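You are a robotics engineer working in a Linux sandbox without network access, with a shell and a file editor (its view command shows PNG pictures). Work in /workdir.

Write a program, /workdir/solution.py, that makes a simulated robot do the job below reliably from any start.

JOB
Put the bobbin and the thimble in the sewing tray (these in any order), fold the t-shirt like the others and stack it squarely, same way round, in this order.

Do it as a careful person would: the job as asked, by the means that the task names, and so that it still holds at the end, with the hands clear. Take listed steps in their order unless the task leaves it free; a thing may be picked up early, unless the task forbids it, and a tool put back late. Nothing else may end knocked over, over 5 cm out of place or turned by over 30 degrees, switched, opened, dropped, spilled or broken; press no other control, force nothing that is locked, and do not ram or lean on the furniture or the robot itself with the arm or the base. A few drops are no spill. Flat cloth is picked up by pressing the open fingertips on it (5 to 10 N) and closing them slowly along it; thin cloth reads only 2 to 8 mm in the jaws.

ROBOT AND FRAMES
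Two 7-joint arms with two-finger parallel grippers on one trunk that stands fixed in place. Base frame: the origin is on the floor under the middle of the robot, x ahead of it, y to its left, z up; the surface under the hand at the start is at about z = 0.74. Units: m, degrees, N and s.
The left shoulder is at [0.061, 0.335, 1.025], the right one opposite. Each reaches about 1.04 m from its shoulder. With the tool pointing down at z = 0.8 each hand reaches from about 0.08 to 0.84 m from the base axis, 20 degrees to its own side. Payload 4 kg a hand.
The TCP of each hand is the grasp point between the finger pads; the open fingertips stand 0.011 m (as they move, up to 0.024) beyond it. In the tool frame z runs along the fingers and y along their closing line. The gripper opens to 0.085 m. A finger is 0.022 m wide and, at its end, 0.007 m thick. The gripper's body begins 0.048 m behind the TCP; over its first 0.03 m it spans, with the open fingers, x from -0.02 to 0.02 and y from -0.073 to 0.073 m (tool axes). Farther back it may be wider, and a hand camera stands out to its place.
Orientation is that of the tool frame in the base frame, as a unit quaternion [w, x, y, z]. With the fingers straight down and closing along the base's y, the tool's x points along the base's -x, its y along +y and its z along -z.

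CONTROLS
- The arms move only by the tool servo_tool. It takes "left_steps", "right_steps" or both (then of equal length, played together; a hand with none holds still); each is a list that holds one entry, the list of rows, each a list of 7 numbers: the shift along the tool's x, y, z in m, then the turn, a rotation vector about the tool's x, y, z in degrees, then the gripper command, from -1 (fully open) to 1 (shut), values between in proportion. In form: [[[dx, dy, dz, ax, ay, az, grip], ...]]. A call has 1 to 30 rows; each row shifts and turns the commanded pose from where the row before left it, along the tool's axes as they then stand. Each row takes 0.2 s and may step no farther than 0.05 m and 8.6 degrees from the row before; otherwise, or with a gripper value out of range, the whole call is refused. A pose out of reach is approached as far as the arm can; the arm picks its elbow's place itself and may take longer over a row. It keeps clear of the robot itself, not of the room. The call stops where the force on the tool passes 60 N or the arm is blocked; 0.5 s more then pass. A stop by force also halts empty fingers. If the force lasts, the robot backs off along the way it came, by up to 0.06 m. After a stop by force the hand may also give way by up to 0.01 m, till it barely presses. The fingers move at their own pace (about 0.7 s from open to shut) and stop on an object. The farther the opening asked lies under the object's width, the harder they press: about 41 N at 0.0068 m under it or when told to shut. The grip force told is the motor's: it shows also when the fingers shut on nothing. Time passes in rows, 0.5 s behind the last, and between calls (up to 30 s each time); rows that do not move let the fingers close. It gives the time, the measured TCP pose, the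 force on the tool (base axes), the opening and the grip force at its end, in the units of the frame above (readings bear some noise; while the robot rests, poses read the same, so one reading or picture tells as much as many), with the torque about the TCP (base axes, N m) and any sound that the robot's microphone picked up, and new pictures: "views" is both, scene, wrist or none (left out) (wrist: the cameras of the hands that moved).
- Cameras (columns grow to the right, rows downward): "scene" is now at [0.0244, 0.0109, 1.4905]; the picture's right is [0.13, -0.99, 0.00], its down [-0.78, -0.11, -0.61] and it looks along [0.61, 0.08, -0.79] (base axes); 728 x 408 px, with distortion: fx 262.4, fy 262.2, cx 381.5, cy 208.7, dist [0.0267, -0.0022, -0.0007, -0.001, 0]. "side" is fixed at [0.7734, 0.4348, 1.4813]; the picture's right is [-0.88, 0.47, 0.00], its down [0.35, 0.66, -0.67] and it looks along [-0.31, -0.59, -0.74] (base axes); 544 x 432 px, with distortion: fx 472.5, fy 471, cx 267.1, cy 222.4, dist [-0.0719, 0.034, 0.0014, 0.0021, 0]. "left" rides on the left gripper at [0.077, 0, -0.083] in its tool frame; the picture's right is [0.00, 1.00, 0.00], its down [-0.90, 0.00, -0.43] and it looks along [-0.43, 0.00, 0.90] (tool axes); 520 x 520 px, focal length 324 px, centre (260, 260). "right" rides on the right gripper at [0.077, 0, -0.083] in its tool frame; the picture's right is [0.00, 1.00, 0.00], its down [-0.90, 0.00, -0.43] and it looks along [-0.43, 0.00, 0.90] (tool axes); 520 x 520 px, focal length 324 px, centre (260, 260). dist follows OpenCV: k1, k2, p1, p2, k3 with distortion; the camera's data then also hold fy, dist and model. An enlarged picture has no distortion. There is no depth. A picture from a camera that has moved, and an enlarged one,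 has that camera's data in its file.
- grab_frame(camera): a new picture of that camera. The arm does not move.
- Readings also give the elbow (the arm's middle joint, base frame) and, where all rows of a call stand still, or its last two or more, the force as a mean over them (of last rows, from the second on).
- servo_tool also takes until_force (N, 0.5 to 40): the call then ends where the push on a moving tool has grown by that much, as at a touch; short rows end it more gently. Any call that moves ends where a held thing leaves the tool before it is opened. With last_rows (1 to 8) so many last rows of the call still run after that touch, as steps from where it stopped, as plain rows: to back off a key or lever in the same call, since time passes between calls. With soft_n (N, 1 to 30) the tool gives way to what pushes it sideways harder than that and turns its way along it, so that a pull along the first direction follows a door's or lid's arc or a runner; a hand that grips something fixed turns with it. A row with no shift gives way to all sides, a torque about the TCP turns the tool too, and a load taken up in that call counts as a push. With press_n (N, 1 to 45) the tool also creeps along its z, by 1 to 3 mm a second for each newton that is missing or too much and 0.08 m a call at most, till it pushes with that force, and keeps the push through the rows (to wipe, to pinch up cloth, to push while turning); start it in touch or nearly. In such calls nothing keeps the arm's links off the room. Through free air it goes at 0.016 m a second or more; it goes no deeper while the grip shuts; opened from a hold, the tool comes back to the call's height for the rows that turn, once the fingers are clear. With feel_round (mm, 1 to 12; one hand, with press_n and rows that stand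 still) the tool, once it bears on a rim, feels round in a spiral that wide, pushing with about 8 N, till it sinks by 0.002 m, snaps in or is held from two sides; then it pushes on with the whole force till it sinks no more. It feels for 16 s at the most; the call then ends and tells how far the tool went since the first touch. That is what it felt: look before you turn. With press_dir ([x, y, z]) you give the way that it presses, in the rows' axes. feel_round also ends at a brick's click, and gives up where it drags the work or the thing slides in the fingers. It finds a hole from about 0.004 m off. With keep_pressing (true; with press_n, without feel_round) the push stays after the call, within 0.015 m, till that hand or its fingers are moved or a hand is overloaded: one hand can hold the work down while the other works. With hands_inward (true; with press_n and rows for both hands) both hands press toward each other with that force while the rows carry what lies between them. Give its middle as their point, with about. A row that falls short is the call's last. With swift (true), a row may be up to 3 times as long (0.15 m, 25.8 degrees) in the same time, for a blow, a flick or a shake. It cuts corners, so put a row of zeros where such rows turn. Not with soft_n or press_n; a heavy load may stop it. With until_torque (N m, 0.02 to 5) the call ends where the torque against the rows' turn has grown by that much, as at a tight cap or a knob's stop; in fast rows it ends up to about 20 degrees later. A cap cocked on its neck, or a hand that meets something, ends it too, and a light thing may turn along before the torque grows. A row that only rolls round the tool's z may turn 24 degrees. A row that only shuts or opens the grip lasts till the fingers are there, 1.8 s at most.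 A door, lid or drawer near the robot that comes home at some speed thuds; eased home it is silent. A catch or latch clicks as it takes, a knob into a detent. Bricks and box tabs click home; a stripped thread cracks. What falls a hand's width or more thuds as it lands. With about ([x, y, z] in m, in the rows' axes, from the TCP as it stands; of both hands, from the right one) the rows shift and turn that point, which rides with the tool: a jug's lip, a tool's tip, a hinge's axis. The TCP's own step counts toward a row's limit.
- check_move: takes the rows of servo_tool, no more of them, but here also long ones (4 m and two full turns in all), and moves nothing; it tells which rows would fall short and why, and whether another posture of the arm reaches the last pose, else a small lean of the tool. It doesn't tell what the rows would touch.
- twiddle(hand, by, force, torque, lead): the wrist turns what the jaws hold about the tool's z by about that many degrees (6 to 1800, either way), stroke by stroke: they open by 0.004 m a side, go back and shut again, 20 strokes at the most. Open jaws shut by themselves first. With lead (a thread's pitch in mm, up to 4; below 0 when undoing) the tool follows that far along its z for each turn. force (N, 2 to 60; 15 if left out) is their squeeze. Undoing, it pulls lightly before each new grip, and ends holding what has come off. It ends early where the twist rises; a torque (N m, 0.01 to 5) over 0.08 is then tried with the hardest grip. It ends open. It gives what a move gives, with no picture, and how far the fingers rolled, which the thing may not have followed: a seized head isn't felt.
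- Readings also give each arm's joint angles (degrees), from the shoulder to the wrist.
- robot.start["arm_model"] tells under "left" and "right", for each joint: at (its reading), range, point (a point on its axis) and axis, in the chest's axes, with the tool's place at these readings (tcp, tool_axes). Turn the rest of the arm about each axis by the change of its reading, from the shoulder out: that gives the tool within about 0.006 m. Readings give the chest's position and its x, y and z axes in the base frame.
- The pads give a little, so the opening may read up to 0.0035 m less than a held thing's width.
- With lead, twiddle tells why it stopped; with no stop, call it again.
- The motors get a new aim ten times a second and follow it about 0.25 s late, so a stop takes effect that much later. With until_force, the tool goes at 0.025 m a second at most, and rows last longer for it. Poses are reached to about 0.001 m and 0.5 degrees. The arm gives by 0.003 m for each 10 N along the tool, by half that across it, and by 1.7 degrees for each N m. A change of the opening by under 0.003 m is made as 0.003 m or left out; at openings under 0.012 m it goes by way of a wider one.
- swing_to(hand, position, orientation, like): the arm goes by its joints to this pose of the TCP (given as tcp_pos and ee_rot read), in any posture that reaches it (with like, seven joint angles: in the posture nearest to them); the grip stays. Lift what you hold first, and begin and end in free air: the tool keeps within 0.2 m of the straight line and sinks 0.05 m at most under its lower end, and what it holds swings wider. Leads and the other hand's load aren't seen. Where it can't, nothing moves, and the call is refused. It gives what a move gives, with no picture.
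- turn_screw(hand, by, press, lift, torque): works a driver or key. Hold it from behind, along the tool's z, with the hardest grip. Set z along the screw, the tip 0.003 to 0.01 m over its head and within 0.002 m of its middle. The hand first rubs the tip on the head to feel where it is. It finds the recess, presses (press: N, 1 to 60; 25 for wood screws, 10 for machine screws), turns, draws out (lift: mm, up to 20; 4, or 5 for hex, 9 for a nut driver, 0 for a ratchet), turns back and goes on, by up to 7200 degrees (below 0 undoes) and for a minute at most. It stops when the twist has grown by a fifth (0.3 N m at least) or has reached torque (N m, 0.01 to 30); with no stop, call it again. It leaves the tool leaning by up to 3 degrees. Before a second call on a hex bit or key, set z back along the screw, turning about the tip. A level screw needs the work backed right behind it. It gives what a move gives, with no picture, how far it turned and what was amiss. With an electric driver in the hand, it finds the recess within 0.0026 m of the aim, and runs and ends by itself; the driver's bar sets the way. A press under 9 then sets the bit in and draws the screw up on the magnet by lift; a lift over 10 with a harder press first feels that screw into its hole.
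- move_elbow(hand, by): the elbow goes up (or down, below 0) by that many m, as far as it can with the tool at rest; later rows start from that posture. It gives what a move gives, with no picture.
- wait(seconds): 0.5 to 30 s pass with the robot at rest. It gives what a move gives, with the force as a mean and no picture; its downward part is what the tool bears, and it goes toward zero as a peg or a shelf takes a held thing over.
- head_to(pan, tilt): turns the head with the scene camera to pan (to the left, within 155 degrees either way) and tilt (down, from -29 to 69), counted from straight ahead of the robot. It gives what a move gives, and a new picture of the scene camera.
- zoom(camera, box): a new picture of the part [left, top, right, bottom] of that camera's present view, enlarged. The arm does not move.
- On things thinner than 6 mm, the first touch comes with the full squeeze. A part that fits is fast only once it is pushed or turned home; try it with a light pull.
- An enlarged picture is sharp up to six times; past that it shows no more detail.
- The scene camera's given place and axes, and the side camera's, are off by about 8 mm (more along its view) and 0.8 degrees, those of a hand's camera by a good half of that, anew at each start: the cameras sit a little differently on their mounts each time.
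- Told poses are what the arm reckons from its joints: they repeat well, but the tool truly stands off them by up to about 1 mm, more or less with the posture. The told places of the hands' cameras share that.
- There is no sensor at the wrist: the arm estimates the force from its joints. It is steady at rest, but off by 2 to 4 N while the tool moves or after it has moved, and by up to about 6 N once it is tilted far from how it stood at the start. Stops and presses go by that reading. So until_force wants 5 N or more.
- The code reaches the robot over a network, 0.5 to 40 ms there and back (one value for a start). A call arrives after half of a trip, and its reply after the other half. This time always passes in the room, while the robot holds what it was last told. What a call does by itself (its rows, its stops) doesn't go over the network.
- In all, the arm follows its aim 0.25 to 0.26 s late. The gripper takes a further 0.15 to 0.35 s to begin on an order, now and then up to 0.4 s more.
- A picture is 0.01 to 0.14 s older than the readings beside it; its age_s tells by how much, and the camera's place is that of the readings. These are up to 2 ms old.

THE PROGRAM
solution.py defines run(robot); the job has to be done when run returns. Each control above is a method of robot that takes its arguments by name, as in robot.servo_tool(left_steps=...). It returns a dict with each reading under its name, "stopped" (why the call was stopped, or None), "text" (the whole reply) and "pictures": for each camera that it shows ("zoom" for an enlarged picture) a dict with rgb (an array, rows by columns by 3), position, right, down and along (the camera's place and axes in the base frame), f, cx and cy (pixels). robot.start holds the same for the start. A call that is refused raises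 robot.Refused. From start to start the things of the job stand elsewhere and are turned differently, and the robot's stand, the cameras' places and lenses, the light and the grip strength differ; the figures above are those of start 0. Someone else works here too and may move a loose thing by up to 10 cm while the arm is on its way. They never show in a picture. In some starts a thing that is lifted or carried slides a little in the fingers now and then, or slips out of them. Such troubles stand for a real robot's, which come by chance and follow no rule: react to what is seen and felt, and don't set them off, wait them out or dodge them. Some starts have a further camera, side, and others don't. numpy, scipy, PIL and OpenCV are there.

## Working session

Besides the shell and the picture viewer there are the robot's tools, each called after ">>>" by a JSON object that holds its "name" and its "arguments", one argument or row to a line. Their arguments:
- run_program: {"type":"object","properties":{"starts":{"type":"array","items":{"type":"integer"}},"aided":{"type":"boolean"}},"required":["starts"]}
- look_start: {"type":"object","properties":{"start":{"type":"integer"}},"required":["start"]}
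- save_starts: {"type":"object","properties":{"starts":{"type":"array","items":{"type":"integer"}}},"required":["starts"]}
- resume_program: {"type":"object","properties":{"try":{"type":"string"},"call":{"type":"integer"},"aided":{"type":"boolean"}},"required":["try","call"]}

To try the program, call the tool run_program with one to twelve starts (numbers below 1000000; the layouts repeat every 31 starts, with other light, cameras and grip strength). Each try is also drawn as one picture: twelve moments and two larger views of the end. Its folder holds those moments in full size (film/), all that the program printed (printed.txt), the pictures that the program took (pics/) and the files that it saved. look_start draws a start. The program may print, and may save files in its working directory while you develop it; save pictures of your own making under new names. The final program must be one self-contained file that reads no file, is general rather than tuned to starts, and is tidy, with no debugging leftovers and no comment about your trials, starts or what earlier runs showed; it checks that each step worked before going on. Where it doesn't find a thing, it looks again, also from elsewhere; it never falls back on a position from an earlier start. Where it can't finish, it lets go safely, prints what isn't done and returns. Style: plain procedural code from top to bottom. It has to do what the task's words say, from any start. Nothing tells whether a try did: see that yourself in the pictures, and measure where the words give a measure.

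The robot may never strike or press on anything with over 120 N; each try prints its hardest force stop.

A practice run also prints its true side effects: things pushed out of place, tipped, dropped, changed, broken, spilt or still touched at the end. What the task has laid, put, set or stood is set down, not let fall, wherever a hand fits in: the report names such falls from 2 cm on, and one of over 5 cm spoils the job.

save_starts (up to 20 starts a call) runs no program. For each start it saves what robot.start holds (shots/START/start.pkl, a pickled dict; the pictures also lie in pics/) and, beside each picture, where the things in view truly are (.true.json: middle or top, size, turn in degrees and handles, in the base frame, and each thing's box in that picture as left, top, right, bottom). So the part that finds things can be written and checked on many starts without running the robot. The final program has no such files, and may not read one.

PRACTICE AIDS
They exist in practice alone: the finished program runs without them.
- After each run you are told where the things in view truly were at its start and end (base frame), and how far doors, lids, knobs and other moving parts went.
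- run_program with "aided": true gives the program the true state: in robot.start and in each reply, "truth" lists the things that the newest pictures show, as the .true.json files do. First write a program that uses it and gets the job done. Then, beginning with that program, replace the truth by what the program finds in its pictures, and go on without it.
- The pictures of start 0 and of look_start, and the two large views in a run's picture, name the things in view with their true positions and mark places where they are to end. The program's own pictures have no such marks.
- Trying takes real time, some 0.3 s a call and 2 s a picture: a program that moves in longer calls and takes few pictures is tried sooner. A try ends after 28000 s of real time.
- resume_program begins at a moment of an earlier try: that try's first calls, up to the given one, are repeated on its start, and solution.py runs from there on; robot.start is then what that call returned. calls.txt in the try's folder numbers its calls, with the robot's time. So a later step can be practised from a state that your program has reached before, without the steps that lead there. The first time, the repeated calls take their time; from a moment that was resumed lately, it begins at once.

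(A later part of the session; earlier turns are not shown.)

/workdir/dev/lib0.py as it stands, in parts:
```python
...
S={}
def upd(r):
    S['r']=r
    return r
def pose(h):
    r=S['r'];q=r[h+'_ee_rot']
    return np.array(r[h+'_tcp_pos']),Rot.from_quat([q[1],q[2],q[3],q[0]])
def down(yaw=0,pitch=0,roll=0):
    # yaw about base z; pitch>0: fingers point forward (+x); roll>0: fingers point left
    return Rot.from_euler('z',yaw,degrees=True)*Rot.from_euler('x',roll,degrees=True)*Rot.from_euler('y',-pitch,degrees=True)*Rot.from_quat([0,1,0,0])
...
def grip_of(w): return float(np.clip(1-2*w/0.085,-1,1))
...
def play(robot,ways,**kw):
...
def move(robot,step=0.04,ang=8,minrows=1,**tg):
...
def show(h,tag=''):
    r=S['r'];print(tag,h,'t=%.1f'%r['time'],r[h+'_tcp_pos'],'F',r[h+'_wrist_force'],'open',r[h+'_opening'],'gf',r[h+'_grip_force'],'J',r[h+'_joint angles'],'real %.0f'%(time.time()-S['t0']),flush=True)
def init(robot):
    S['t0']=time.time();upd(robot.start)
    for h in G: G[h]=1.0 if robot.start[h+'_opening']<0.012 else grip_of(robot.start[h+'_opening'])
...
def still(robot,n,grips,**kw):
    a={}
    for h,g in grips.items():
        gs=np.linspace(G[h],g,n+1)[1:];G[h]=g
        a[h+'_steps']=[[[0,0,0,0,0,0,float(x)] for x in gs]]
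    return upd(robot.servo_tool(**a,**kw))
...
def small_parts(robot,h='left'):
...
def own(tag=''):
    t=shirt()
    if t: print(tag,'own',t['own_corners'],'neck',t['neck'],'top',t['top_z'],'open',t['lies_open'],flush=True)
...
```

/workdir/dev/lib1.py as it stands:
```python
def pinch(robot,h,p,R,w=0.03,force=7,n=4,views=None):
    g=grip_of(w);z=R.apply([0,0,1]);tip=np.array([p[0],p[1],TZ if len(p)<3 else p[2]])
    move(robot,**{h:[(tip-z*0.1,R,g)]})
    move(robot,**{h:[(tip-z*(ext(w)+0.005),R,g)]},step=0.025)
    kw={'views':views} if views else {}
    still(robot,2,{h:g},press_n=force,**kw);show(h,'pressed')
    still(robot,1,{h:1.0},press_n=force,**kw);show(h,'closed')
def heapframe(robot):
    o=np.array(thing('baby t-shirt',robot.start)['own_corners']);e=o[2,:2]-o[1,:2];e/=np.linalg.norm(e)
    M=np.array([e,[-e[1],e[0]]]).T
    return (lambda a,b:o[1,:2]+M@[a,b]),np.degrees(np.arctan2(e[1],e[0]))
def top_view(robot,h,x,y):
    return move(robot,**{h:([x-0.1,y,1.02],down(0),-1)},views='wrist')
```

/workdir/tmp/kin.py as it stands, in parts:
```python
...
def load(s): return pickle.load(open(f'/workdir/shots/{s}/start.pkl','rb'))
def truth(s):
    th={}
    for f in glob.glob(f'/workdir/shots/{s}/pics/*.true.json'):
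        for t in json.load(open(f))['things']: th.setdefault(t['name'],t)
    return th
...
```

View /workdir/tmp/b.png

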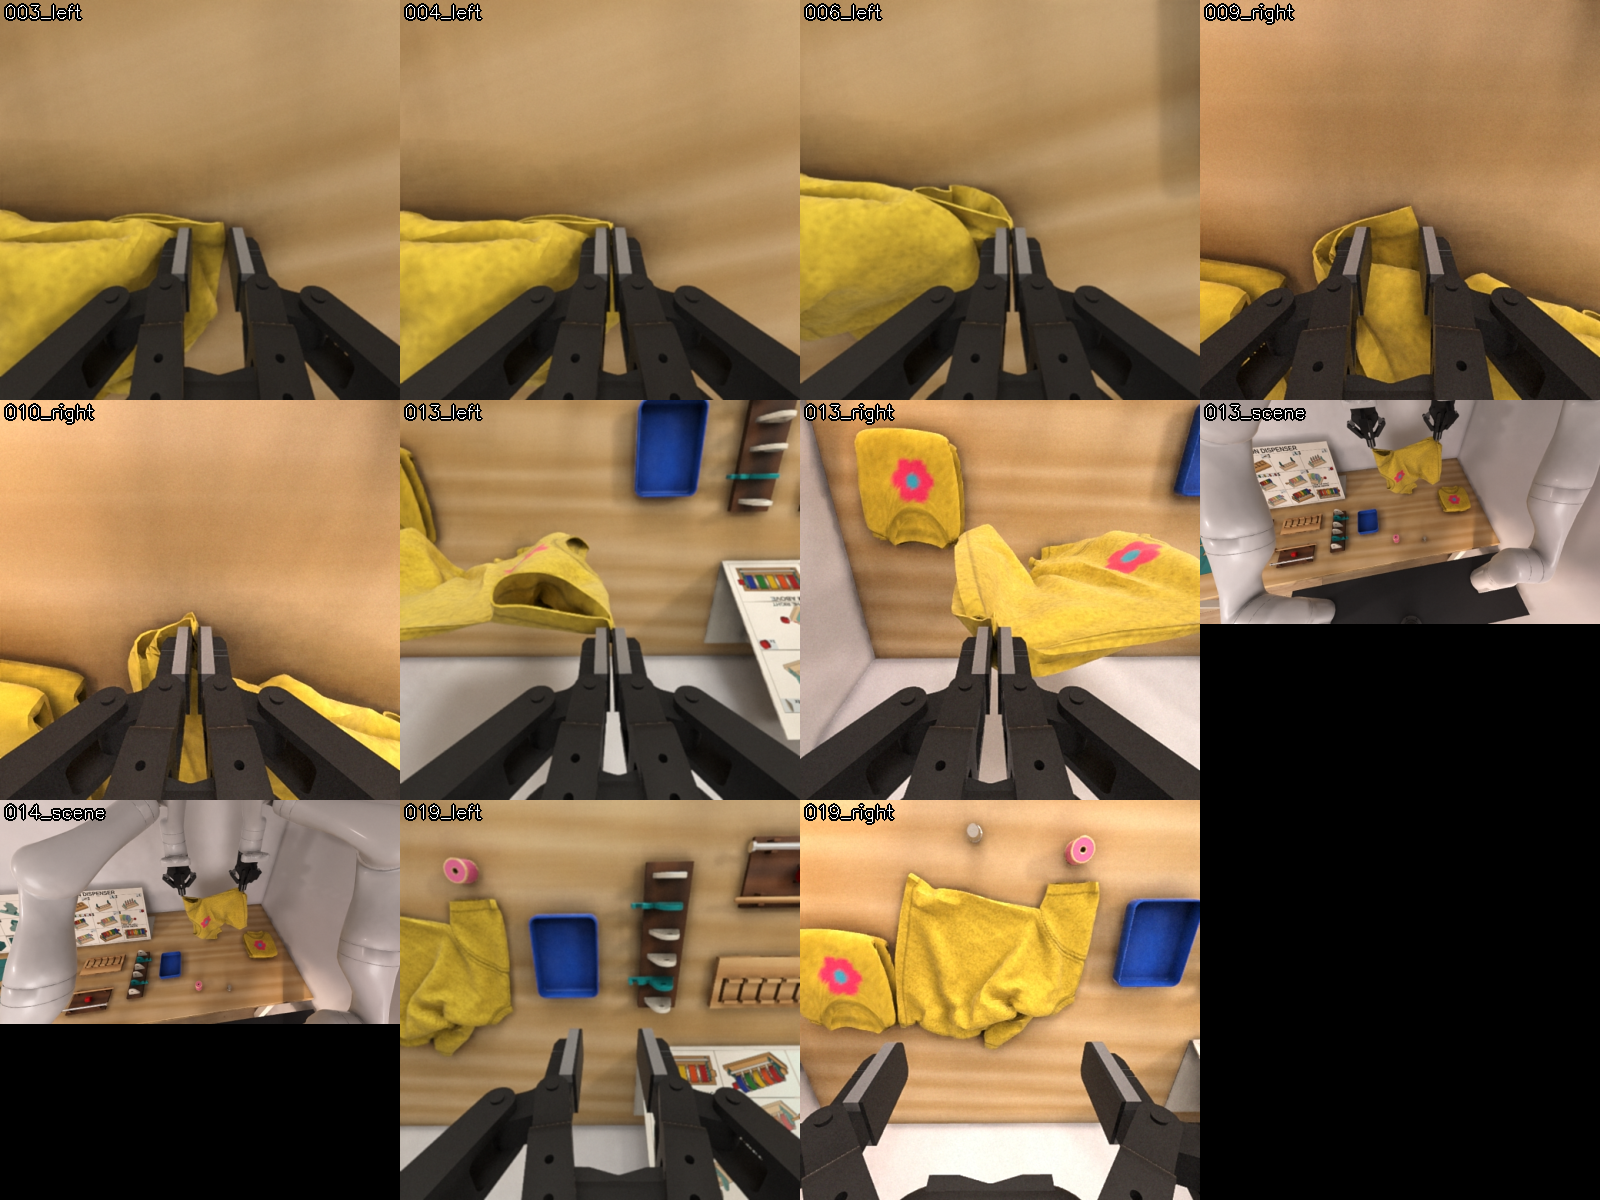

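View /workdir/tmp/c.png

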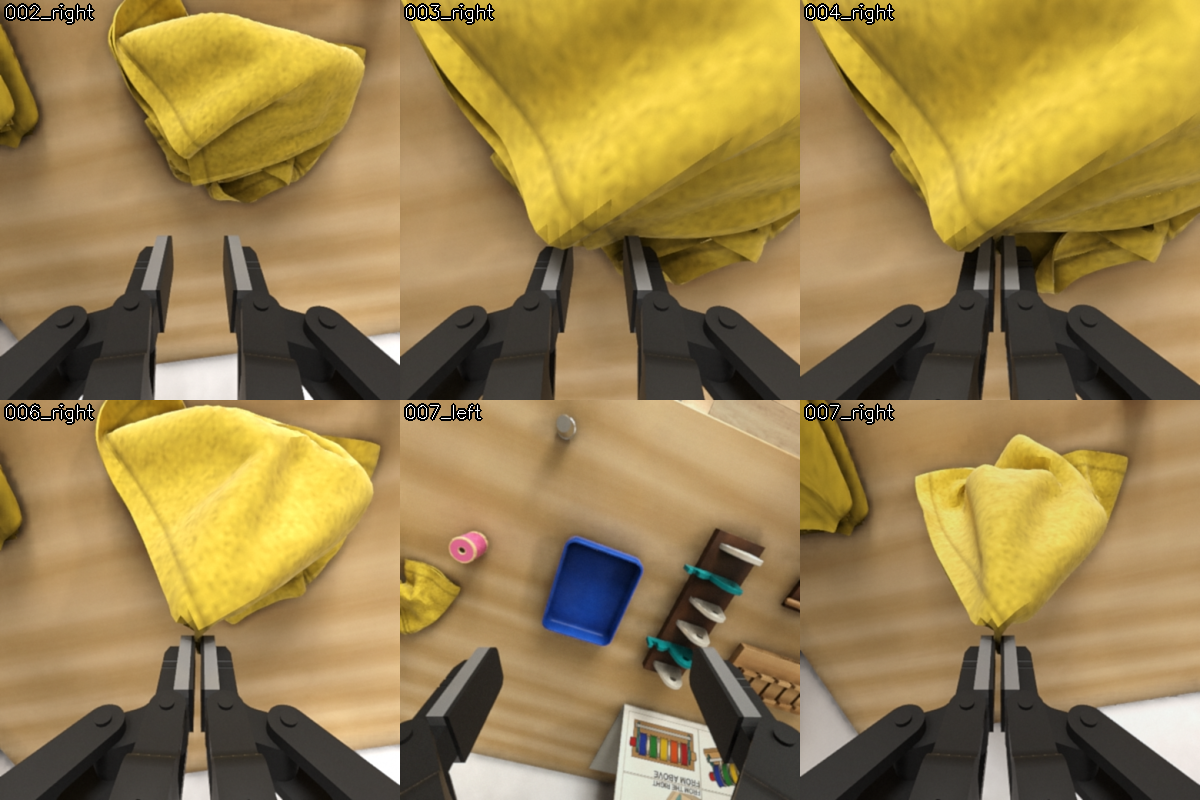

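View /workdir/tmp/a.png

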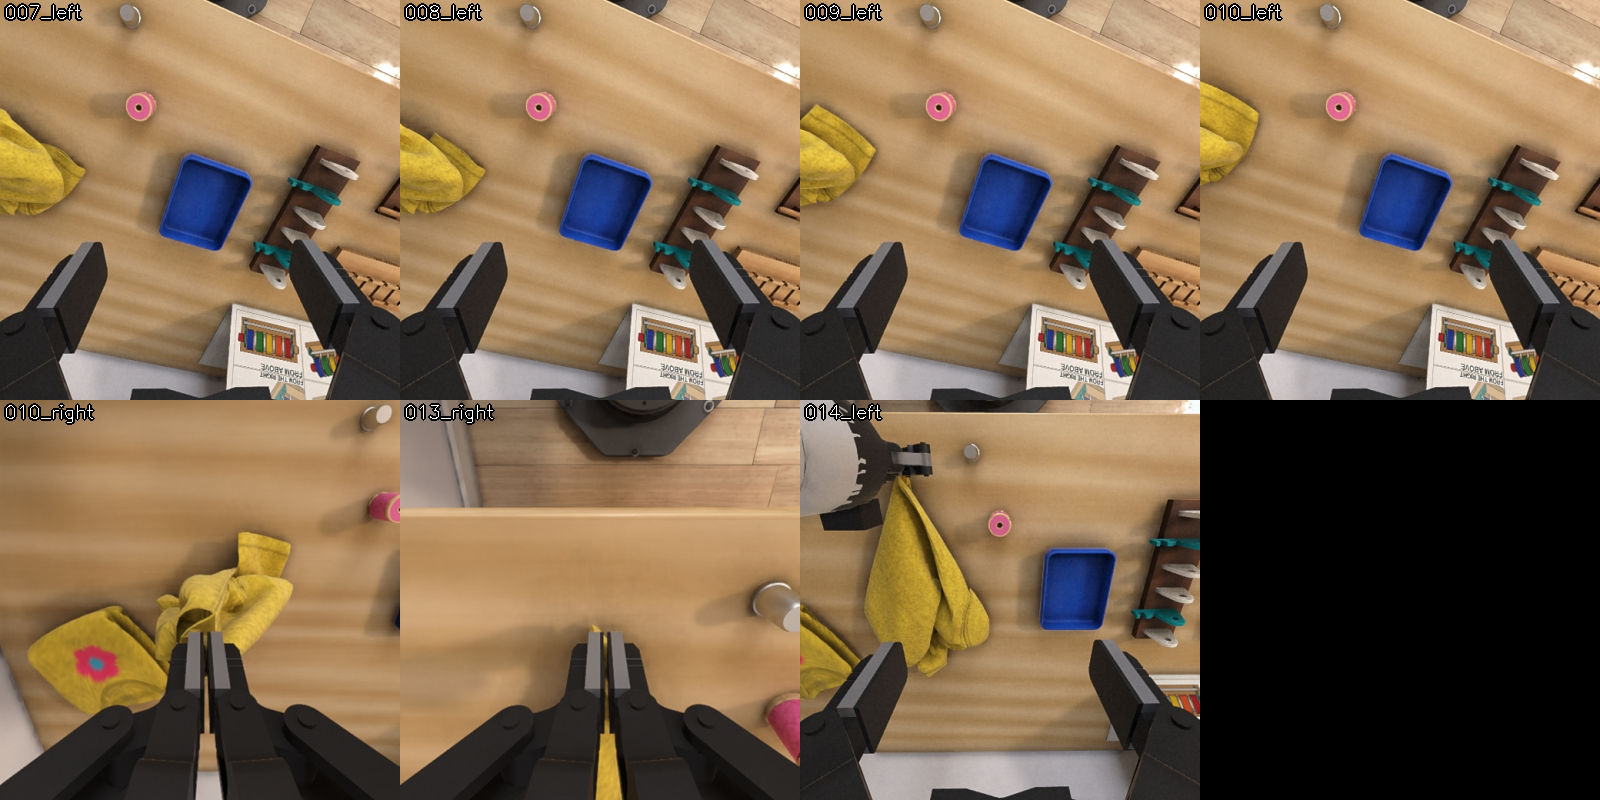

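>>> {"name": "save_starts", "arguments": {
  "starts": [55,86,117,148,179,210,241,272,303,334,365]
}}

```text
shots/55: start.pkl, pics/000_scene.true.json, pics/000_right.true.json, pics/000_left.true.json, pics/000_side.true.json
shots/86: start.pkl, pics/000_scene.true.json, pics/000_right.true.json, pics/000_left.true.json, pics/000_side.true.json
shots/117: start.pkl, pics/000_scene.true.json, pics/000_right.true.json, pics/000_left.true.json, pics/000_side.true.json
shots/148: start.pkl, pics/000_scene.true.json, pics/000_right.true.json, pics/000_left.true.json, pics/000_side.true.json
shots/179: start.pkl, pics/000_scene.true.json, pics/000_right.true.json, pics/000_left.true.json, pics/000_side.true.json
shots/210: start.pkl, pics/000_scene.true.json, pics/000_right.true.json, pics/000_left.true.json, pics/000_side.true.json
shots/241: start.pkl, pics/000_scene.true.json, pics/000_right.true.json, pics/000_left.true.json, pics/000_side.true.json
shots/272: start.pkl, pics/000_scene.true.json, pics/000_right.true.json, pics/000_left.true.json, pics/000_side.true.json
shots/303: start.pkl, pics/000_scene.true.json, pics/000_right.true.json, pics/000_left.true.json, pics/000_side.true.json
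shots/334: start.pkl, pics/000_scene.true.json, pics/000_right.true.json, pics/000_left.true.json, pics/000_side.true.json
shots/365: start.pkl, pics/000_scene.true.json, pics/000_right.true.json, pics/000_left.true.json, pics/000_side.true.json
```

```bash
cd /workdir; python3 -c "
import sys; sys.path.insert(0,'tmp')
from kin import *
for s in range(24,370,31):
    d=load(s);p=d['pictures'];print(s,p['scene']['f'],p['scene']['cx'],p['left']['f'],d['left_tcp_pos'],d['right_tcp_pos'],'side' in p, p['left']['position']-d['left_tcp_pos'],p['left']['along'],truth(s)['baby t-shirt']['own_corners'][0])
"
```

```text
24 258.6 381.5 323.5 [0.4562, 0.062, 1.0178] [0.4765, -0.2608, 1.0748] True [-0.0766  0.0003  0.0833] [ 0.4306  0.0013 -0.9026] [0.618, -0.208, 0.775]
55 305.5 381.5 323.5 [0.4507, 0.0916, 1.0845] [0.4639, -0.2831, 1.0383] True [-0.0771  0.0002  0.0835] [ 0.4305 -0.0013 -0.9026] [0.618, -0.208, 0.775]
86 298.8 381.5 323.5 [0.5307, 0.1161, 1.0202] [0.4664, -0.3517, 1.1007] True [-0.0763  0.      0.0835] [ 0.4293 -0.0014 -0.9032] [0.618, -0.208, 0.775]
117 258.7 381.5 323.5 [0.454, 0.0721, 1.0922] [0.5065, -0.3152, 1.0325] True [-0.0774 -0.0002  0.0833] [ 4.306e-01  6.000e-04 -9.026e-01] [0.618, -0.208, 0.775]
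148 296.9 381.5 323.5 [0.4549, 0.067, 1.096] [0.4799, -0.2547, 1.0405] True [-0.077  -0.0008  0.0832] [ 0.4302  0.0016 -0.9027] [0.618, -0.208, 0.775]
179 303.3 381.5 323.5 [0.4483, 0.1016, 1.0765] [0.4476, -0.309, 1.0923] True [-7.74e-02 -1.00e-04  8.32e-02] [ 4.311e-01  2.000e-04 -9.024e-01] [0.618, -0.208, 0.775]
210 278.3 381.5 323.5 [0.5331, 0.105, 1.0201] [0.4832, -0.2494, 0.9968] True [-0.076  -0.0001  0.0836] [ 0.4306  0.0022 -0.9026] [0.618, -0.208, 0.775]
241 256.9 381.5 323.5 [0.4554, 0.0642, 1.103] [0.4822, -0.2512, 1.0323] True [-0.0774  0.0002  0.0836] [ 4.299e-01  8.000e-04 -9.029e-01] [0.618, -0.208, 0.775]
272 318.1 381.5 323.5 [0.5255, 0.1375, 1.0244] [0.5149, -0.306, 0.9967] True [-0.077  -0.0007  0.0838] [ 0.4304 -0.001  -0.9026] [0.618, -0.208, 0.775]
303 301.4 381.5 323.5 [0.453, 0.0763, 1.0562] [0.4812, -0.253, 1.0056] True [-0.0763 -0.0007  0.0837] [ 4.301e-01  7.000e-04 -9.027e-01] [0.618, -0.208, 0.775]
334 298.1 381.5 323.5 [0.4507, 0.0892, 1.0875] [0.46, -0.288, 1.0413] True [-0.0763 -0.0003  0.0833] [ 0.4307  0.0019 -0.9025] [0.618, -0.208, 0.775]
365 248.9 381.5 323.5 [0.4544, 0.0645, 1.0676] [0.4677, -0.2785, 1.0777] True [-0.0767 -0.0002  0.0835] [ 0.427  -0.0027 -0.9042] [0.618, -0.208, 0.775]
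```

```bash
cd /workdir; cat >> dev/lib1.py <<'E'
VAR={258.6:0,305.5:1,298.8:2,258.7:3,296.9:4,303.3:5,278.3:6,256.9:7,318.1:8,301.4:9,298.1:10,248.9:11}
LOG=open('log.txt','w')
_print=print
def print(*a,**k):
    k.pop('flush',None);_print(*a,file=LOG,flush=True)
def U(a): return np.array([np.cos(np.radians(a)),np.sin(np.radians(a))])
def quat(R): q=R.as_quat();return [float(q[3]),float(q[0]),float(q[1]),float(q[2])]
def lean(R,dirn,ang):
    d=U(dirn);return Rot.from_rotvec(np.radians(ang)*np.array([d[1],-d[0],0]))*R
def swing(robot,h,p,R,like=None):
    k={'like':like} if like is not None else {}
    return upd(robot.swing_to(hand=h,position=[float(x) for x in p],orientation=quat(R),**k))
def lay(robot,ends,yaws,drag,D,H,shape,step,tilt0=45,tilt1=10,swift=False,z1=0.772):
    d=U(drag);n=int(np.ceil(np.hypot(D,H-z1)*1.1/step))
    def at(s):
        z=z1+(H-z1)*(1-s if shape==0 else (1-s**1.6 if shape==1 else (1-s)**1.6))
        t=tilt0+(tilt1-tilt0)*s
        return {h:(np.array([*(ends[h]-d*D*(1-s)),z]),lean(down(yaws[h]),0,t),1.0) for h in ends}
    move(robot,**at(0),step=0.04);move(robot,**at(0),minrows=3,views='scene');own('hang')
    for h in ends: show(h)
    ways={h:[at((i+1)/n)[h] for i in range(n)] for h in ends}
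    play(robot,ways,**({'swift':True} if swift else {}));own('laid')
def release(robot,hs,w=0.022):
    still(robot,1,{h:grip_of(w) for h in hs})
    move(robot,**{h:(pose(h)[0]+[0,0,0.1],) for h in hs},step=0.03)
E
cat > dev/e1.py <<'E'
def run(robot):
    init(robot)
    v=VAR[robot.start['pictures']['scene']['f']]
    H,hy=heapframe(robot)
    print('variant',v,time.strftime('%X'))
    small_parts(robot)
    cy=-0.15
    if v in(0,1,2,3,9):
        yl=hy+13-90
        pinch(robot,'left',H(0.168,0.011)+0.010*U(hy-77)+0.006*U(hy+190),lean(down(yl),yl,8),w=0.02,views='wrist')
        move(robot,left=(pose('left')[0]+[0,0.01,0.02],lean(down(yl),-90,15)),step=0.02)
        yr=hy-39-90
        pinch(robot,'right',H(0.002,0.003)+0.006*U(hy-39)+0.010*U(hy-129),down(yr),w=0.02,views='wrist')
        own()
        move(robot,right=([0.47,-0.25,0.95],down(-30)),left=([0.5,-0.04,0.95],down(0)),step=0.04)
        yaws={'left':0,'right':0};W=0.125
        move(robot,right=([0.5,cy-W,1.16],lean(down(0),0,30)),left=([0.5,cy+W,1.16],lean(down(0),0,30)),step=0.04);own()
        ends={'left':np.array([0.27,cy+W]),'right':np.array([0.27,cy-W])}
        if v==0: lay(robot,ends,yaws,180,0.5,1.15,0,0.04,50)
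        if v==1: lay(robot,ends,yaws,180,0.5,1.15,1,0.04,50)
        if v==2: lay(robot,ends,yaws,180,0.5,1.15,0,0.11,50,swift=True)
        if v==3: lay(robot,ends,yaws,180,0.5,1.15,2,0.035,50)
        if v==9:
            move(robot,right=[([0.3,cy-W,1.16],down(0)),([0.24,cy-W,1.1],),([0.26,cy-W,0.9],),([0.64,cy-W,0.772],lean(down(0),0,15))],left=[([0.3,cy+W,1.16],down(0)),([0.24,cy+W,1.1],),([0.26,cy+W,0.9],),([0.64,cy+W,0.772],lean(down(0),0,15))],step=0.04);own()
    else:
        pinch(robot,'left',H(0.002,0.003)+0.006*U(hy-129)+0.010*U(hy-39),down(hy-39),w=0.02,views='wrist')
        move(robot,left=(pose('left')[0]+[-0.02,0,0.03],lean(down(hy-39),-80,35)),step=0.02)
        p=H(0.078,-0.126);g=grip_of(0.025);R=down(hy-90+20)
        move(robot,right=([0.6,-0.3,1.0],R,g));move(robot,right=([*p,0.9],R,g))
        move(robot,right=([*p,0.792],R,g),step=0.025,views='wrist')
        still(robot,1,{'right':1.0});show('right');own()
        move(robot,right=([0.62,-0.24,0.92],down(-30)),left=([0.44,-0.15,0.92],lean(down(10),-80,20)),step=0.04);own()
        yaws={'left':0,'right':-90};W=0.11
        move(robot,right=([0.5,cy-W,1.12],lean(down(-90),0,30)),left=([0.5,cy+W,1.12],lean(down(0),0,30)),step=0.04);own()
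        ends={'left':np.array([0.27,cy+W]),'right':np.array([0.27,cy-W])}
        if v==4: lay(robot,ends,yaws,180,0.45,1.11,0,0.04,45)
        if v==5: lay(robot,ends,yaws,180,0.45,1.11,1,0.04,45)
        if v==6: lay(robot,ends,yaws,180,0.45,1.11,0,0.11,45,swift=True)
        if v==7: lay(robot,ends,yaws,180,0.45,1.11,2,0.035,45)
        if v==8:
            move(robot,right=[([0.3,cy-W,1.12],down(-90)),([0.24,cy-W,1.08],),([0.26,cy-W,0.9],),([0.6,cy-W,0.772],lean(down(-90),0,10))],left=[([0.3,cy+W,1.12],down(0)),([0.24,cy+W,1.08],),([0.26,cy+W,0.9],),([0.6,cy+W,0.772],lean(down(0),0,10))],step=0.04);own()
    release(robot,('left','right'))
    move(robot,right=([0.35,-0.35,1.05],down(0),-1),left=([0.4,cy+0.03,1.13],down(0),-1),step=0.05,views='wrist');own('end')
    print('end',time.strftime('%X'),S['r']['time'])
E
cat dev/lib0.py dev/lib1.py dev/e1.py > solution.py
```

```text
(no output)
```

>>> {"name": "run_program", "arguments": {
  "starts": [24,55,86,117,148,179,210,241,272,303],
  "aided": true
}}

```text
start 24: the program ran to its end; ended at 46 s after 27 calls; force stops 0; side effects: none; picture: runs/012_start24/film.png
truly, at the start (base frame, m): bobbin middle [0.526, -0.02, 0.759], turned 74.0 degrees; tee tray top [0.482, 0.09, 0.744], turned 0.0 degrees; thimble middle [0.277, -0.133, 0.751], turned -174.0 degrees; baby t-shirt middle [0.555, -0.17, 0.763], its own corners (two of the hem, then the upper outer ends) [[0.618, -0.208, 0.775], [0.469, -0.236, 0.742], [0.524, -0.078, 0.741], [0.634, -0.188, 0.767]], the middle of its top edge [0.628, -0.203, 0.742], 25% lying open; sewing tray middle [0.482, 0.09, 0.754], turned 0.0 degrees; reel divider middle [0.443, 0.24, 0.771], turned 0.0 degrees; end cheek middle [0.405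, 0.225, 0.771], turned 0.0 degrees; reel divider middle [0.481, 0.24, 0.771], turned 0.0 degrees; end cheek middle [0.519, 0.225, 0.771], turned 0.0 degrees; reel divider middle [0.367, 0.24, 0.771], turned 0.0 degrees; reel divider middle [0.557, 0.24, 0.771], turned 0.0 degrees; upright holder middle [0.462, 0.24, 0.747], turned 0.0 degrees; folded baby t-shirt middle [0.621, -0.421, 0.77], turned -85.0 degrees; folded baby t-shirt middle [0.631, -0.414, 0.75], turned -88.0 degrees
truly, at the end (base frame, m): bobbin middle [0.51, 0.09, 0.763], turned 75.0 degrees; tee tray top [0.482, 0.09, 0.744], turned 0.0 degrees; thimble middle [0.454, 0.089, 0.755], turned -156.0 degrees; baby t-shirt middle [0.491, -0.155, 0.744], its own corners (two of the hem, then the upper outer ends) [[0.548, -0.34, 0.75], [0.32, -0.283, 0.743], [0.334, -0.02, 0.749], [0.708, -0.152, 0.75]], the middle of its top edge [0.546, -0.018, 0.743], 95% lying open; sewing tray middle [0.482, 0.09, 0.754], turned 0.0 degrees; end cheek middle [0.405, 0.225, 0.771], turned 0.0 degrees; reel divider middle [0.367, 0.24, 0.771], turned 0.0 degrees; reel divider middle [0.443, 0.24, 0.771], turned 0.0 degrees; upright holder middle [0.462, 0.24, 0.747], turned 0.0 degrees; reel divider middle [0.481, 0.24, 0.771], turned 0.0 degrees; end cheek middle [0.519, 0.225, 0.771], turned 0.0 degrees; folded baby t-shirt middle [0.621, -0.421, 0.77], turned -85.0 degrees; folded baby t-shirt middle [0.631, -0.414, 0.75], turned -88.0 degrees; reel divider middle [0.557, 0.24, 0.771], turned 0.0 degrees

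start 55: the program ran to its end; ended at 54 s after 27 calls; force stops 0; side effects: none; picture: runs/012_start55/film.png
truly, at the start (base frame, m): bobbin middle [0.526, -0.02, 0.759], turned 74.0 degrees; tee tray top [0.482, 0.09, 0.744], turned 0.0 degrees; thimble middle [0.277, -0.133, 0.751], turned -174.0 degrees; baby t-shirt middle [0.555, -0.17, 0.763], its own corners (two of the hem, then the upper outer ends) [[0.618, -0.208, 0.775], [0.469, -0.237, 0.742], [0.524, -0.078, 0.741], [0.634, -0.188, 0.767]], the middle of its top edge [0.628, -0.203, 0.742], 25% lying open; sewing tray middle [0.482, 0.09, 0.754], turned 0.0 degrees; folded baby t-shirt middle [0.621, -0.421, 0.77], turned -85.0 degrees; reel divider middle [0.443, 0.24, 0.771], turned 0.0 degrees; end cheek middle [0.405, 0.225, 0.771], turned 0.0 degrees; reel divider middle [0.481, 0.24, 0.771], turned 0.0 degrees; end cheek middle [0.519, 0.225, 0.771], turned 0.0 degrees; folded baby t-shirt middle [0.631, -0.414, 0.75], turned -88.0 degrees; reel divider middle [0.367, 0.24, 0.771], turned 0.0 degrees; reel divider middle [0.557, 0.24, 0.771], turned 0.0 degrees; upright holder middle [0.462, 0.24, 0.747], turned 0.0 degrees
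truly, at the end (base frame, m): bobbin middle [0.51, 0.089, 0.763], turned 77.0 degrees; tee tray top [0.482, 0.09, 0.744], turned 0.0 degrees; thimble middle [0.454, 0.09, 0.755], turned -172.0 degrees; baby t-shirt middle [0.472, -0.158, 0.745], its own corners (two of the hem, then the upper outer ends) [[0.474, -0.343, 0.742], [0.315, -0.29, 0.743], [0.315, -0.02, 0.75], [0.689, -0.163, 0.75]], the middle of its top edge [0.53, -0.023, 0.743], 91% lying open; sewing tray middle [0.482, 0.09, 0.754], turned 0.0 degrees; folded baby t-shirt middle [0.621, -0.421, 0.77], turned -85.0 degrees; folded baby t-shirt middle [0.631, -0.414, 0.75], turned -88.0 degrees; end cheek middle [0.405, 0.225, 0.771], turned 0.0 degrees; reel divider middle [0.367, 0.24, 0.771], turned 0.0 degrees; reel divider middle [0.443, 0.24, 0.771], turned 0.0 degrees; reel divider middle [0.481, 0.24, 0.771], turned 0.0 degrees; end cheek middle [0.519, 0.225, 0.771], turned 0.0 degrees; upright holder middle [0.462, 0.24, 0.747], turned 0.0 degrees

start 86: the program ran to its end; ended at 47 s after 27 calls; force stops 0; side effects: none; picture: runs/012_start86/film.png
truly, at the start (base frame, m): bobbin middle [0.526, -0.02, 0.759], turned 74.0 degrees; tee tray top [0.482, 0.09, 0.744], turned 0.0 degrees; thimble middle [0.277, -0.133, 0.751], turned -174.0 degrees; baby t-shirt middle [0.555, -0.17, 0.763], its own corners (two of the hem, then the upper outer ends) [[0.618, -0.208, 0.775], [0.469, -0.237, 0.742], [0.524, -0.078, 0.741], [0.634, -0.188, 0.767]], the middle of its top edge [0.628, -0.203, 0.742], 25% lying open; sewing tray middle [0.482, 0.09, 0.754], turned 0.0 degrees; end cheek middle [0.519, 0.225, 0.771], turned 0.0 degrees; reel divider middle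 [0.557, 0.24, 0.771], turned 0.0 degrees; reel divider middle [0.481, 0.24, 0.771], turned 0.0 degrees; reel divider middle [0.443, 0.24, 0.771], turned 0.0 degrees; end cheek middle [0.405, 0.225, 0.771], turned 0.0 degrees; upright holder middle [0.462, 0.24, 0.747], turned 0.0 degrees; reel divider middle [0.367, 0.24, 0.771], turned 0.0 degrees; folded baby t-shirt middle [0.621, -0.421, 0.77], turned -85.0 degrees; folded baby t-shirt middle [0.631, -0.414, 0.75], turned -88.0 degrees; dispenser board middle [0.531, 0.425, 0.75], turned -90.0 degrees; dispenser leaflet middle [0.761, 0.425, 0.873], turned -90.0 degrees
truly, at the end (base frame, m): bobbin middle [0.51, 0.091, 0.763], turned 74.0 degrees; tee tray top [0.482, 0.09, 0.744], turned 0.0 degrees; thimble middle [0.454, 0.09, 0.755], turned -172.0 degrees; baby t-shirt middle [0.642, -0.038, 0.75], its own corners (two of the hem, then the upper outer ends) [[0.755, -0.034, 0.742], [0.638, -0.059, 0.741], [0.434, -0.03, 0.755], [0.818, 0.003, 0.75]], the middle of its top edge [0.617, 0.057, 0.742], 54% lying open; folded baby t-shirt middle [0.621, -0.421, 0.77], turned -85.0 degrees; folded baby t-shirt middle [0.631, -0.414, 0.75], turned -88.0 degrees; sewing tray middle [0.482, 0.09, 0.754], turned 0.0 degrees

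start 117: the program ran to its end; ended at 57 s after 27 calls; force stops 0; side effects: none; picture: runs/012_start117/film.png
truly, at the start (base frame, m): bobbin middle [0.526, -0.02, 0.759], turned 74.0 degrees; tee tray top [0.482, 0.09, 0.744], turned 0.0 degrees; thimble middle [0.277, -0.133, 0.751], turned -174.0 degrees; baby t-shirt middle [0.555, -0.17, 0.763], its own corners (two of the hem, then the upper outer ends) [[0.618, -0.208, 0.775], [0.469, -0.237, 0.742], [0.524, -0.078, 0.741], [0.634, -0.188, 0.767]], the middle of its top edge [0.628, -0.203, 0.742], 25% lying open; folded baby t-shirt middle [0.621, -0.421, 0.77], turned -85.0 degrees; folded baby t-shirt middle [0.631, -0.414, 0.75], turned -88.0 degrees; sewing tray middle [0.482, 0.09, 0.754], turned 0.0 degrees; reel divider middle [0.443, 0.24, 0.771], turned 0.0 degrees; end cheek middle [0.405, 0.225, 0.771], turned 0.0 degrees; reel divider middle [0.481, 0.24, 0.771], turned 0.0 degrees; end cheek middle [0.519, 0.225, 0.771], turned 0.0 degrees; reel divider middle [0.367, 0.24, 0.771], turned 0.0 degrees; reel divider middle [0.557, 0.24, 0.771], turned 0.0 degrees; upright holder middle [0.462, 0.24, 0.747], turned 0.0 degrees
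truly, at the end (base frame, m): bobbin middle [0.509, 0.09, 0.763], turned 74.0 degrees; tee tray top [0.482, 0.09, 0.744], turned 0.0 degrees; thimble middle [0.454, 0.09, 0.755], turned -172.0 degrees; baby t-shirt middle [0.532, -0.158, 0.744], its own corners (two of the hem, then the upper outer ends) [[0.591, -0.339, 0.763], [0.362, -0.283, 0.742], [0.373, -0.015, 0.752], [0.748, -0.161, 0.749]], the middle of its top edge [0.588, -0.023, 0.742], 94% lying open; sewing tray middle [0.482, 0.09, 0.754], turned 0.0 degrees; folded baby t-shirt middle [0.621, -0.421, 0.77], turned -85.0 degrees; end cheek middle [0.405, 0.225, 0.771], turned 0.0 degrees; reel divider middle [0.367, 0.24, 0.771], turned 0.0 degrees; folded baby t-shirt middle [0.631, -0.414, 0.75], turned -88.0 degrees; reel divider middle [0.443, 0.24, 0.771], turned 0.0 degrees; reel divider middle [0.481, 0.24, 0.771], turned 0.0 degrees; upright holder middle [0.462, 0.24, 0.747], turned 0.0 degrees; end cheek middle [0.519, 0.225, 0.771], turned 0.0 degrees; reel divider middle [0.557, 0.24, 0.771], turned 0.0 degrees

start 148: the program ran to its end; ended at 52 s after 27 calls; force stops 0; side effects: none; picture: runs/012_start148/film.png
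truly, at the start (base frame, m): bobbin middle [0.526, -0.02, 0.759], turned 74.0 degrees; tee tray top [0.482, 0.09, 0.744], turned 0.0 degrees; thimble middle [0.277, -0.133, 0.751], turned -174.0 degrees; baby t-shirt middle [0.555, -0.17, 0.763], its own corners (two of the hem, then the upper outer ends) [[0.618, -0.208, 0.775], [0.469, -0.236, 0.742], [0.524, -0.078, 0.741], [0.634, -0.188, 0.767]], the middle of its top edge [0.628, -0.203, 0.742], 25% lying open; folded baby t-shirt middle [0.621, -0.421, 0.77], turned -85.0 degrees; sewing tray middle [0.482, 0.09, 0.754], turned 0.0 degrees; folded baby t-shirt middle [0.631, -0.414, 0.75], turned -88.0 degrees; reel divider middle [0.443, 0.24, 0.771], turned 0.0 degrees; end cheek middle [0.405, 0.225, 0.771], turned 0.0 degrees; reel divider middle [0.481, 0.24, 0.771], turned 0.0 degrees; end cheek middle [0.519, 0.225, 0.771], turned 0.0 degrees; reel divider middle [0.367, 0.24, 0.771], turned 0.0 degrees; reel divider middle [0.557, 0.24, 0.771], turned 0.0 degrees; upright holder middle [0.462, 0.24, 0.747], turned 0.0 degrees
truly, at the end (base frame, m): bobbin middle [0.51, 0.09, 0.763], turned 74.0 degrees; tee tray top [0.482, 0.09, 0.744], turned 0.0 degrees; thimble middle [0.345, -0.064, 0.751], turned 175.0 degrees; baby t-shirt middle [0.543, -0.234, 0.754], its own corners (two of the hem, then the upper outer ends) [[0.342, -0.27, 0.742], [0.516, -0.251, 0.742], [0.554, -0.26, 0.741], [0.568, -0.278, 0.742]], the middle of its top edge [0.674, -0.172, 0.758], 38% lying open; sewing tray middle [0.482, 0.09, 0.754], turned 0.0 degrees; reel divider middle [0.367, 0.24, 0.771], turned 0.0 degrees; end cheek middle [0.405, 0.225, 0.771], turned 0.0 degrees; reel divider middle [0.443,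 0.24, 0.771], turned 0.0 degrees; reel divider middle [0.481, 0.24, 0.771], turned 0.0 degrees; upright holder middle [0.462, 0.24, 0.747], turned 0.0 degrees; folded baby t-shirt middle [0.621, -0.421, 0.77], turned -85.0 degrees; end cheek middle [0.519, 0.225, 0.771], turned 0.0 degrees; folded baby t-shirt middle [0.631, -0.414, 0.75], turned -88.0 degrees; reel divider middle [0.557, 0.24, 0.771], turned 0.0 degrees

start 179: the program ran to its end; ended at 52 s after 27 calls; force stops 0; side effects: none; picture: runs/012_start179/film.png
truly, at the start (base frame, m): bobbin middle [0.526, -0.02, 0.759], turned 74.0 degrees; tee tray top [0.482, 0.09, 0.744], turned 0.0 degrees; thimble middle [0.277, -0.133, 0.751], turned -174.0 degrees; baby t-shirt middle [0.555, -0.17, 0.763], its own corners (two of the hem, then the upper outer ends) [[0.618, -0.208, 0.775], [0.469, -0.237, 0.742], [0.524, -0.078, 0.741], [0.634, -0.188, 0.767]], the middle of its top edge [0.628, -0.203, 0.742], 25% lying open; sewing tray middle [0.482, 0.09, 0.754], turned 0.0 degrees; reel divider middle [0.443, 0.24, 0.771], turned 0.0 degrees; end cheek middle [0.405, 0.225, 0.771], turned 0.0 degrees; reel divider middle [0.481, 0.24, 0.771], turned 0.0 degrees; end cheek middle [0.519, 0.225, 0.771], turned 0.0 degrees; reel divider middle [0.367, 0.24, 0.771], turned 0.0 degrees; reel divider middle [0.557, 0.24, 0.771], turned 0.0 degrees; upright holder middle [0.462, 0.24, 0.747], turned 0.0 degrees; folded baby t-shirt middle [0.621, -0.421, 0.77], turned -85.0 degrees; folded baby t-shirt middle [0.631, -0.414, 0.75], turned -88.0 degrees
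truly, at the end (base frame, m): bobbin middle [0.51, 0.091, 0.763], turned 74.0 degrees; tee tray top [0.482, 0.09, 0.744], turned 0.0 degrees; thimble middle [0.454, 0.091, 0.755], turned -173.0 degrees; baby t-shirt middle [0.53, -0.235, 0.753], its own corners (two of the hem, then the upper outer ends) [[0.317, -0.272, 0.742], [0.464, -0.235, 0.742], [0.598, -0.257, 0.741], [0.53, -0.272, 0.741]], the middle of its top edge [0.666, -0.253, 0.771], 38% lying open; sewing tray middle [0.482, 0.09, 0.754], turned 0.0 degrees; reel divider middle [0.367, 0.24, 0.771], turned 0.0 degrees; end cheek middle [0.405, 0.225, 0.771], turned 0.0 degrees; reel divider middle [0.443, 0.24, 0.771], turned 0.0 degrees; reel divider middle [0.481, 0.24, 0.771], turned 0.0 degrees; upright holder middle [0.462, 0.24, 0.747], turned 0.0 degrees; folded baby t-shirt middle [0.621, -0.421, 0.77], turned -85.0 degrees; end cheek middle [0.519, 0.225, 0.771], turned 0.0 degrees; folded baby t-shirt middle [0.631, -0.414, 0.75], turned -88.0 degrees; reel divider middle [0.557, 0.24, 0.771], turned 0.0 degrees

start 210: the program ran to its end; ended at 49 s after 27 calls; force stops 0; side effects: none; picture: runs/012_start210/film.png
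truly, at the start (base frame, m): bobbin middle [0.526, -0.02, 0.759], turned 74.0 degrees; tee tray top [0.482, 0.09, 0.744], turned 0.0 degrees; thimble middle [0.277, -0.133, 0.751], turned -174.0 degrees; baby t-shirt middle [0.555, -0.17, 0.763], its own corners (two of the hem, then the upper outer ends) [[0.618, -0.208, 0.775], [0.469, -0.236, 0.742], [0.524, -0.078, 0.741], [0.634, -0.188, 0.767]], the middle of its top edge [0.628, -0.203, 0.742], 25% lying open; sewing tray middle [0.482, 0.09, 0.754], turned 0.0 degrees; end cheek middle [0.519, 0.225, 0.771], turned 0.0 degrees; reel divider middle [0.557, 0.24, 0.771], turned 0.0 degrees; reel divider middle [0.481, 0.24, 0.771], turned 0.0 degrees; reel divider middle [0.443, 0.24, 0.771], turned 0.0 degrees; end cheek middle [0.405, 0.225, 0.771], turned 0.0 degrees; upright holder middle [0.462, 0.24, 0.747], turned 0.0 degrees; folded baby t-shirt middle [0.621, -0.421, 0.77], turned -85.0 degrees; folded baby t-shirt middle [0.631, -0.414, 0.75], turned -88.0 degrees; reel divider middle [0.367, 0.24, 0.771], turned 0.0 degrees; dispenser board middle [0.531, 0.425, 0.75], turned -90.0 degrees; dispenser leaflet middle [0.761, 0.425, 0.873], turned -90.0 degrees
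truly, at the end (base frame, m): bobbin middle [0.51, 0.089, 0.763], turned 74.0 degrees; tee tray top [0.482, 0.09, 0.744], turned 0.0 degrees; thimble middle [0.455, 0.089, 0.755], turned -171.0 degrees; baby t-shirt middle [0.542, -0.237, 0.752], its own corners (two of the hem, then the upper outer ends) [[0.338, -0.266, 0.744], [0.512, -0.339, 0.742], [0.529, -0.209, 0.741], [0.604, -0.319, 0.742]], the middle of its top edge [0.675, -0.203, 0.769], 47% lying open; sewing tray middle [0.482, 0.09, 0.754], turned 0.0 degrees; end cheek middle [0.405, 0.225, 0.771], turned 0.0 degrees; folded baby t-shirt middle [0.621, -0.421, 0.77], turned -85.0 degrees; reel divider middle [0.367, 0.24, 0.771], turned 0.0 degrees; reel divider middle [0.443, 0.24, 0.771], turned 0.0 degrees; folded baby t-shirt middle [0.631, -0.414, 0.75], turned -88.0 degrees; reel divider middle [0.481, 0.24, 0.771], turned 0.0 degrees; upright holder middle [0.462, 0.24, 0.747], turned 0.0 degrees; end cheek middle [0.519, 0.225, 0.771], turned 0.0 degrees; reel divider middle [0.557, 0.24, 0.771], turned 0.0 degrees

start 241: the program ran to its end; ended at 49 s after 27 calls; force stops 0; side effects: none; picture: runs/012_start241/film.png
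truly, at the start (base frame, m): bobbin middle [0.526, -0.02, 0.759], turned 74.0 degrees; tee tray top [0.482, 0.09, 0.744], turned 0.0 degrees; thimble middle [0.277, -0.133, 0.751], turned -174.0 degrees; baby t-shirt middle [0.555, -0.17, 0.763], its own corners (two of the hem, then the upper outer ends) [[0.618, -0.208, 0.775], [0.469, -0.236, 0.742], [0.524, -0.078, 0.741], [0.634, -0.188, 0.767]], the middle of its top edge [0.628, -0.203, 0.742], 25% lying open; folded baby t-shirt middle [0.621, -0.421, 0.77], turned -85.0 degrees; folded baby t-shirt middle [0.631, -0.414, 0.75], turned -88.0 degrees; sewing tray middle [0.482, 0.09, 0.754], turned 0.0 degrees; reel divider middle [0.443, 0.24, 0.771], turned 0.0 degrees; end cheek middle [0.405, 0.225, 0.771], turned 0.0 degrees; reel divider middle [0.481, 0.24, 0.771], turned 0.0 degrees; end cheek middle [0.519, 0.225, 0.771], turned 0.0 degrees; reel divider middle [0.367, 0.24, 0.771], turned 0.0 degrees; reel divider middle [0.557, 0.24, 0.771], turned 0.0 degrees; upright holder middle [0.462, 0.24, 0.747], turned 0.0 degrees
truly, at the end (base frame, m): bobbin middle [0.51, 0.089, 0.763], turned 74.0 degrees; tee tray top [0.482, 0.09, 0.744], turned 0.0 degrees; thimble middle [0.456, 0.089, 0.755], turned -173.0 degrees; baby t-shirt middle [0.574, -0.236, 0.755], its own corners (two of the hem, then the upper outer ends) [[0.373, -0.267, 0.742], [0.557, -0.289, 0.742], [0.588, -0.277, 0.741], [0.641, -0.284, 0.746]], the middle of its top edge [0.697, -0.18, 0.748], 34% lying open; sewing tray middle [0.482, 0.09, 0.754], turned 0.0 degrees; end cheek middle [0.405, 0.225, 0.771], turned 0.0 degrees; reel divider middle [0.367, 0.24, 0.771], turned 0.0 degrees; reel divider middle [0.443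, 0.24, 0.771], turned 0.0 degrees; folded baby t-shirt middle [0.621, -0.421, 0.77], turned -85.0 degrees; folded baby t-shirt middle [0.631, -0.414, 0.75], turned -88.0 degrees; reel divider middle [0.481, 0.24, 0.771], turned 0.0 degrees; upright holder middle [0.462, 0.24, 0.747], turned 0.0 degrees; end cheek middle [0.519, 0.225, 0.771], turned 0.0 degrees; reel divider middle [0.557, 0.24, 0.771], turned 0.0 degrees

start 272: the program ran to its end; ended at 49 s after 25 calls; force stops 0; side effects: none; picture: runs/012_start272/film.png
truly, at the start (base frame, m): bobbin middle [0.526, -0.02, 0.759], turned 74.0 degrees; tee tray top [0.482, 0.09, 0.744], turned 0.0 degrees; thimble middle [0.277, -0.133, 0.751], turned -174.0 degrees; baby t-shirt middle [0.555, -0.17, 0.763], its own corners (two of the hem, then the upper outer ends) [[0.618, -0.208, 0.775], [0.469, -0.237, 0.742], [0.524, -0.078, 0.741], [0.634, -0.188, 0.767]], the middle of its top edge [0.628, -0.203, 0.742], 25% lying open; end cheek middle [0.519, 0.225, 0.771], turned 0.0 degrees; folded baby t-shirt middle [0.621, -0.421, 0.77], turned -85.0 degrees; reel divider middle [0.557, 0.24, 0.771], turned 0.0 degrees; reel divider middle [0.481, 0.24, 0.771], turned 0.0 degrees; sewing tray middle [0.482, 0.09, 0.754], turned 0.0 degrees; reel divider middle [0.443, 0.24, 0.771], turned 0.0 degrees; folded baby t-shirt middle [0.631, -0.414, 0.75], turned -88.0 degrees; end cheek middle [0.405, 0.225, 0.771], turned 0.0 degrees; upright holder middle [0.462, 0.24, 0.747], turned 0.0 degrees; reel divider middle [0.367, 0.24, 0.771], turned 0.0 degrees; dispenser board middle [0.531, 0.425, 0.75], turned -90.0 degrees; dispenser leaflet middle [0.761, 0.425, 0.873], turned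 -90.0 degrees
truly, at the end (base frame, m): bobbin middle [0.508, 0.09, 0.763], turned 74.0 degrees; tee tray top [0.482, 0.09, 0.744], turned 0.0 degrees; thimble middle [0.454, 0.092, 0.755], turned -172.0 degrees; baby t-shirt middle [0.437, -0.235, 0.753], its own corners (two of the hem, then the upper outer ends) [[0.617, -0.258, 0.745], [0.395, -0.23, 0.782], [0.439, -0.118, 0.742], [0.375, -0.369, 0.745]], the middle of its top edge [0.439, -0.288, 0.742], 37% lying open; folded baby t-shirt middle [0.621, -0.421, 0.77], turned -85.0 degrees; folded baby t-shirt middle [0.631, -0.414, 0.75], turned -88.0 degrees; sewing tray middle [0.482, 0.09, 0.754], turned 0.0 degrees

start 303: the program ran to its end; ended at 51 s after 25 calls; force stops 0; side effects: baby tee on the floor; picture: runs/012_start303/film.png
truly, at the start (base frame, m): bobbin middle [0.526, -0.02, 0.759], turned 74.0 degrees; tee tray top [0.482, 0.09, 0.744], turned 0.0 degrees; thimble middle [0.277, -0.133, 0.751], turned -174.0 degrees; baby t-shirt middle [0.555, -0.17, 0.763], its own corners (two of the hem, then the upper outer ends) [[0.618, -0.208, 0.775], [0.469, -0.237, 0.742], [0.524, -0.078, 0.741], [0.634, -0.188, 0.767]], the middle of its top edge [0.628, -0.203, 0.742], 25% lying open; sewing tray middle [0.482, 0.09, 0.754], turned 0.0 degrees; folded baby t-shirt middle [0.621, -0.421, 0.77], turned -85.0 degrees; reel divider middle [0.443, 0.24, 0.771], turned 0.0 degrees; end cheek middle [0.405, 0.225, 0.771], turned 0.0 degrees; reel divider middle [0.481, 0.24, 0.771], turned 0.0 degrees; end cheek middle [0.519, 0.225, 0.771], turned 0.0 degrees; folded baby t-shirt middle [0.631, -0.414, 0.75], turned -88.0 degrees; reel divider middle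 [0.367, 0.24, 0.771], turned 0.0 degrees; reel divider middle [0.557, 0.24, 0.771], turned 0.0 degrees; upright holder middle [0.462, 0.24, 0.747], turned 0.0 degrees
truly, at the end (base frame, m): bobbin middle [0.511, 0.091, 0.763], turned 74.0 degrees; tee tray top [0.482, 0.09, 0.744], turned 0.0 degrees; thimble middle [0.454, 0.091, 0.755], turned -172.0 degrees; baby t-shirt middle [0.235, -0.138, 0.026], its own corners (two of the hem, then the upper outer ends) [[0.312, -0.285, 0.002], [0.216, -0.267, 0.001], [0.164, -0.089, 0.071], [0.278, -0.132, 0.032]], the middle of its top edge [0.252, -0.007, 0.038], 50% lying open; folded baby t-shirt middle [0.621, -0.421, 0.77], turned -85.0 degrees; folded baby t-shirt middle [0.631, -0.414, 0.75], turned -88.0 degrees; sewing tray middle [0.482, 0.09, 0.754], turned 0.0 degrees
```

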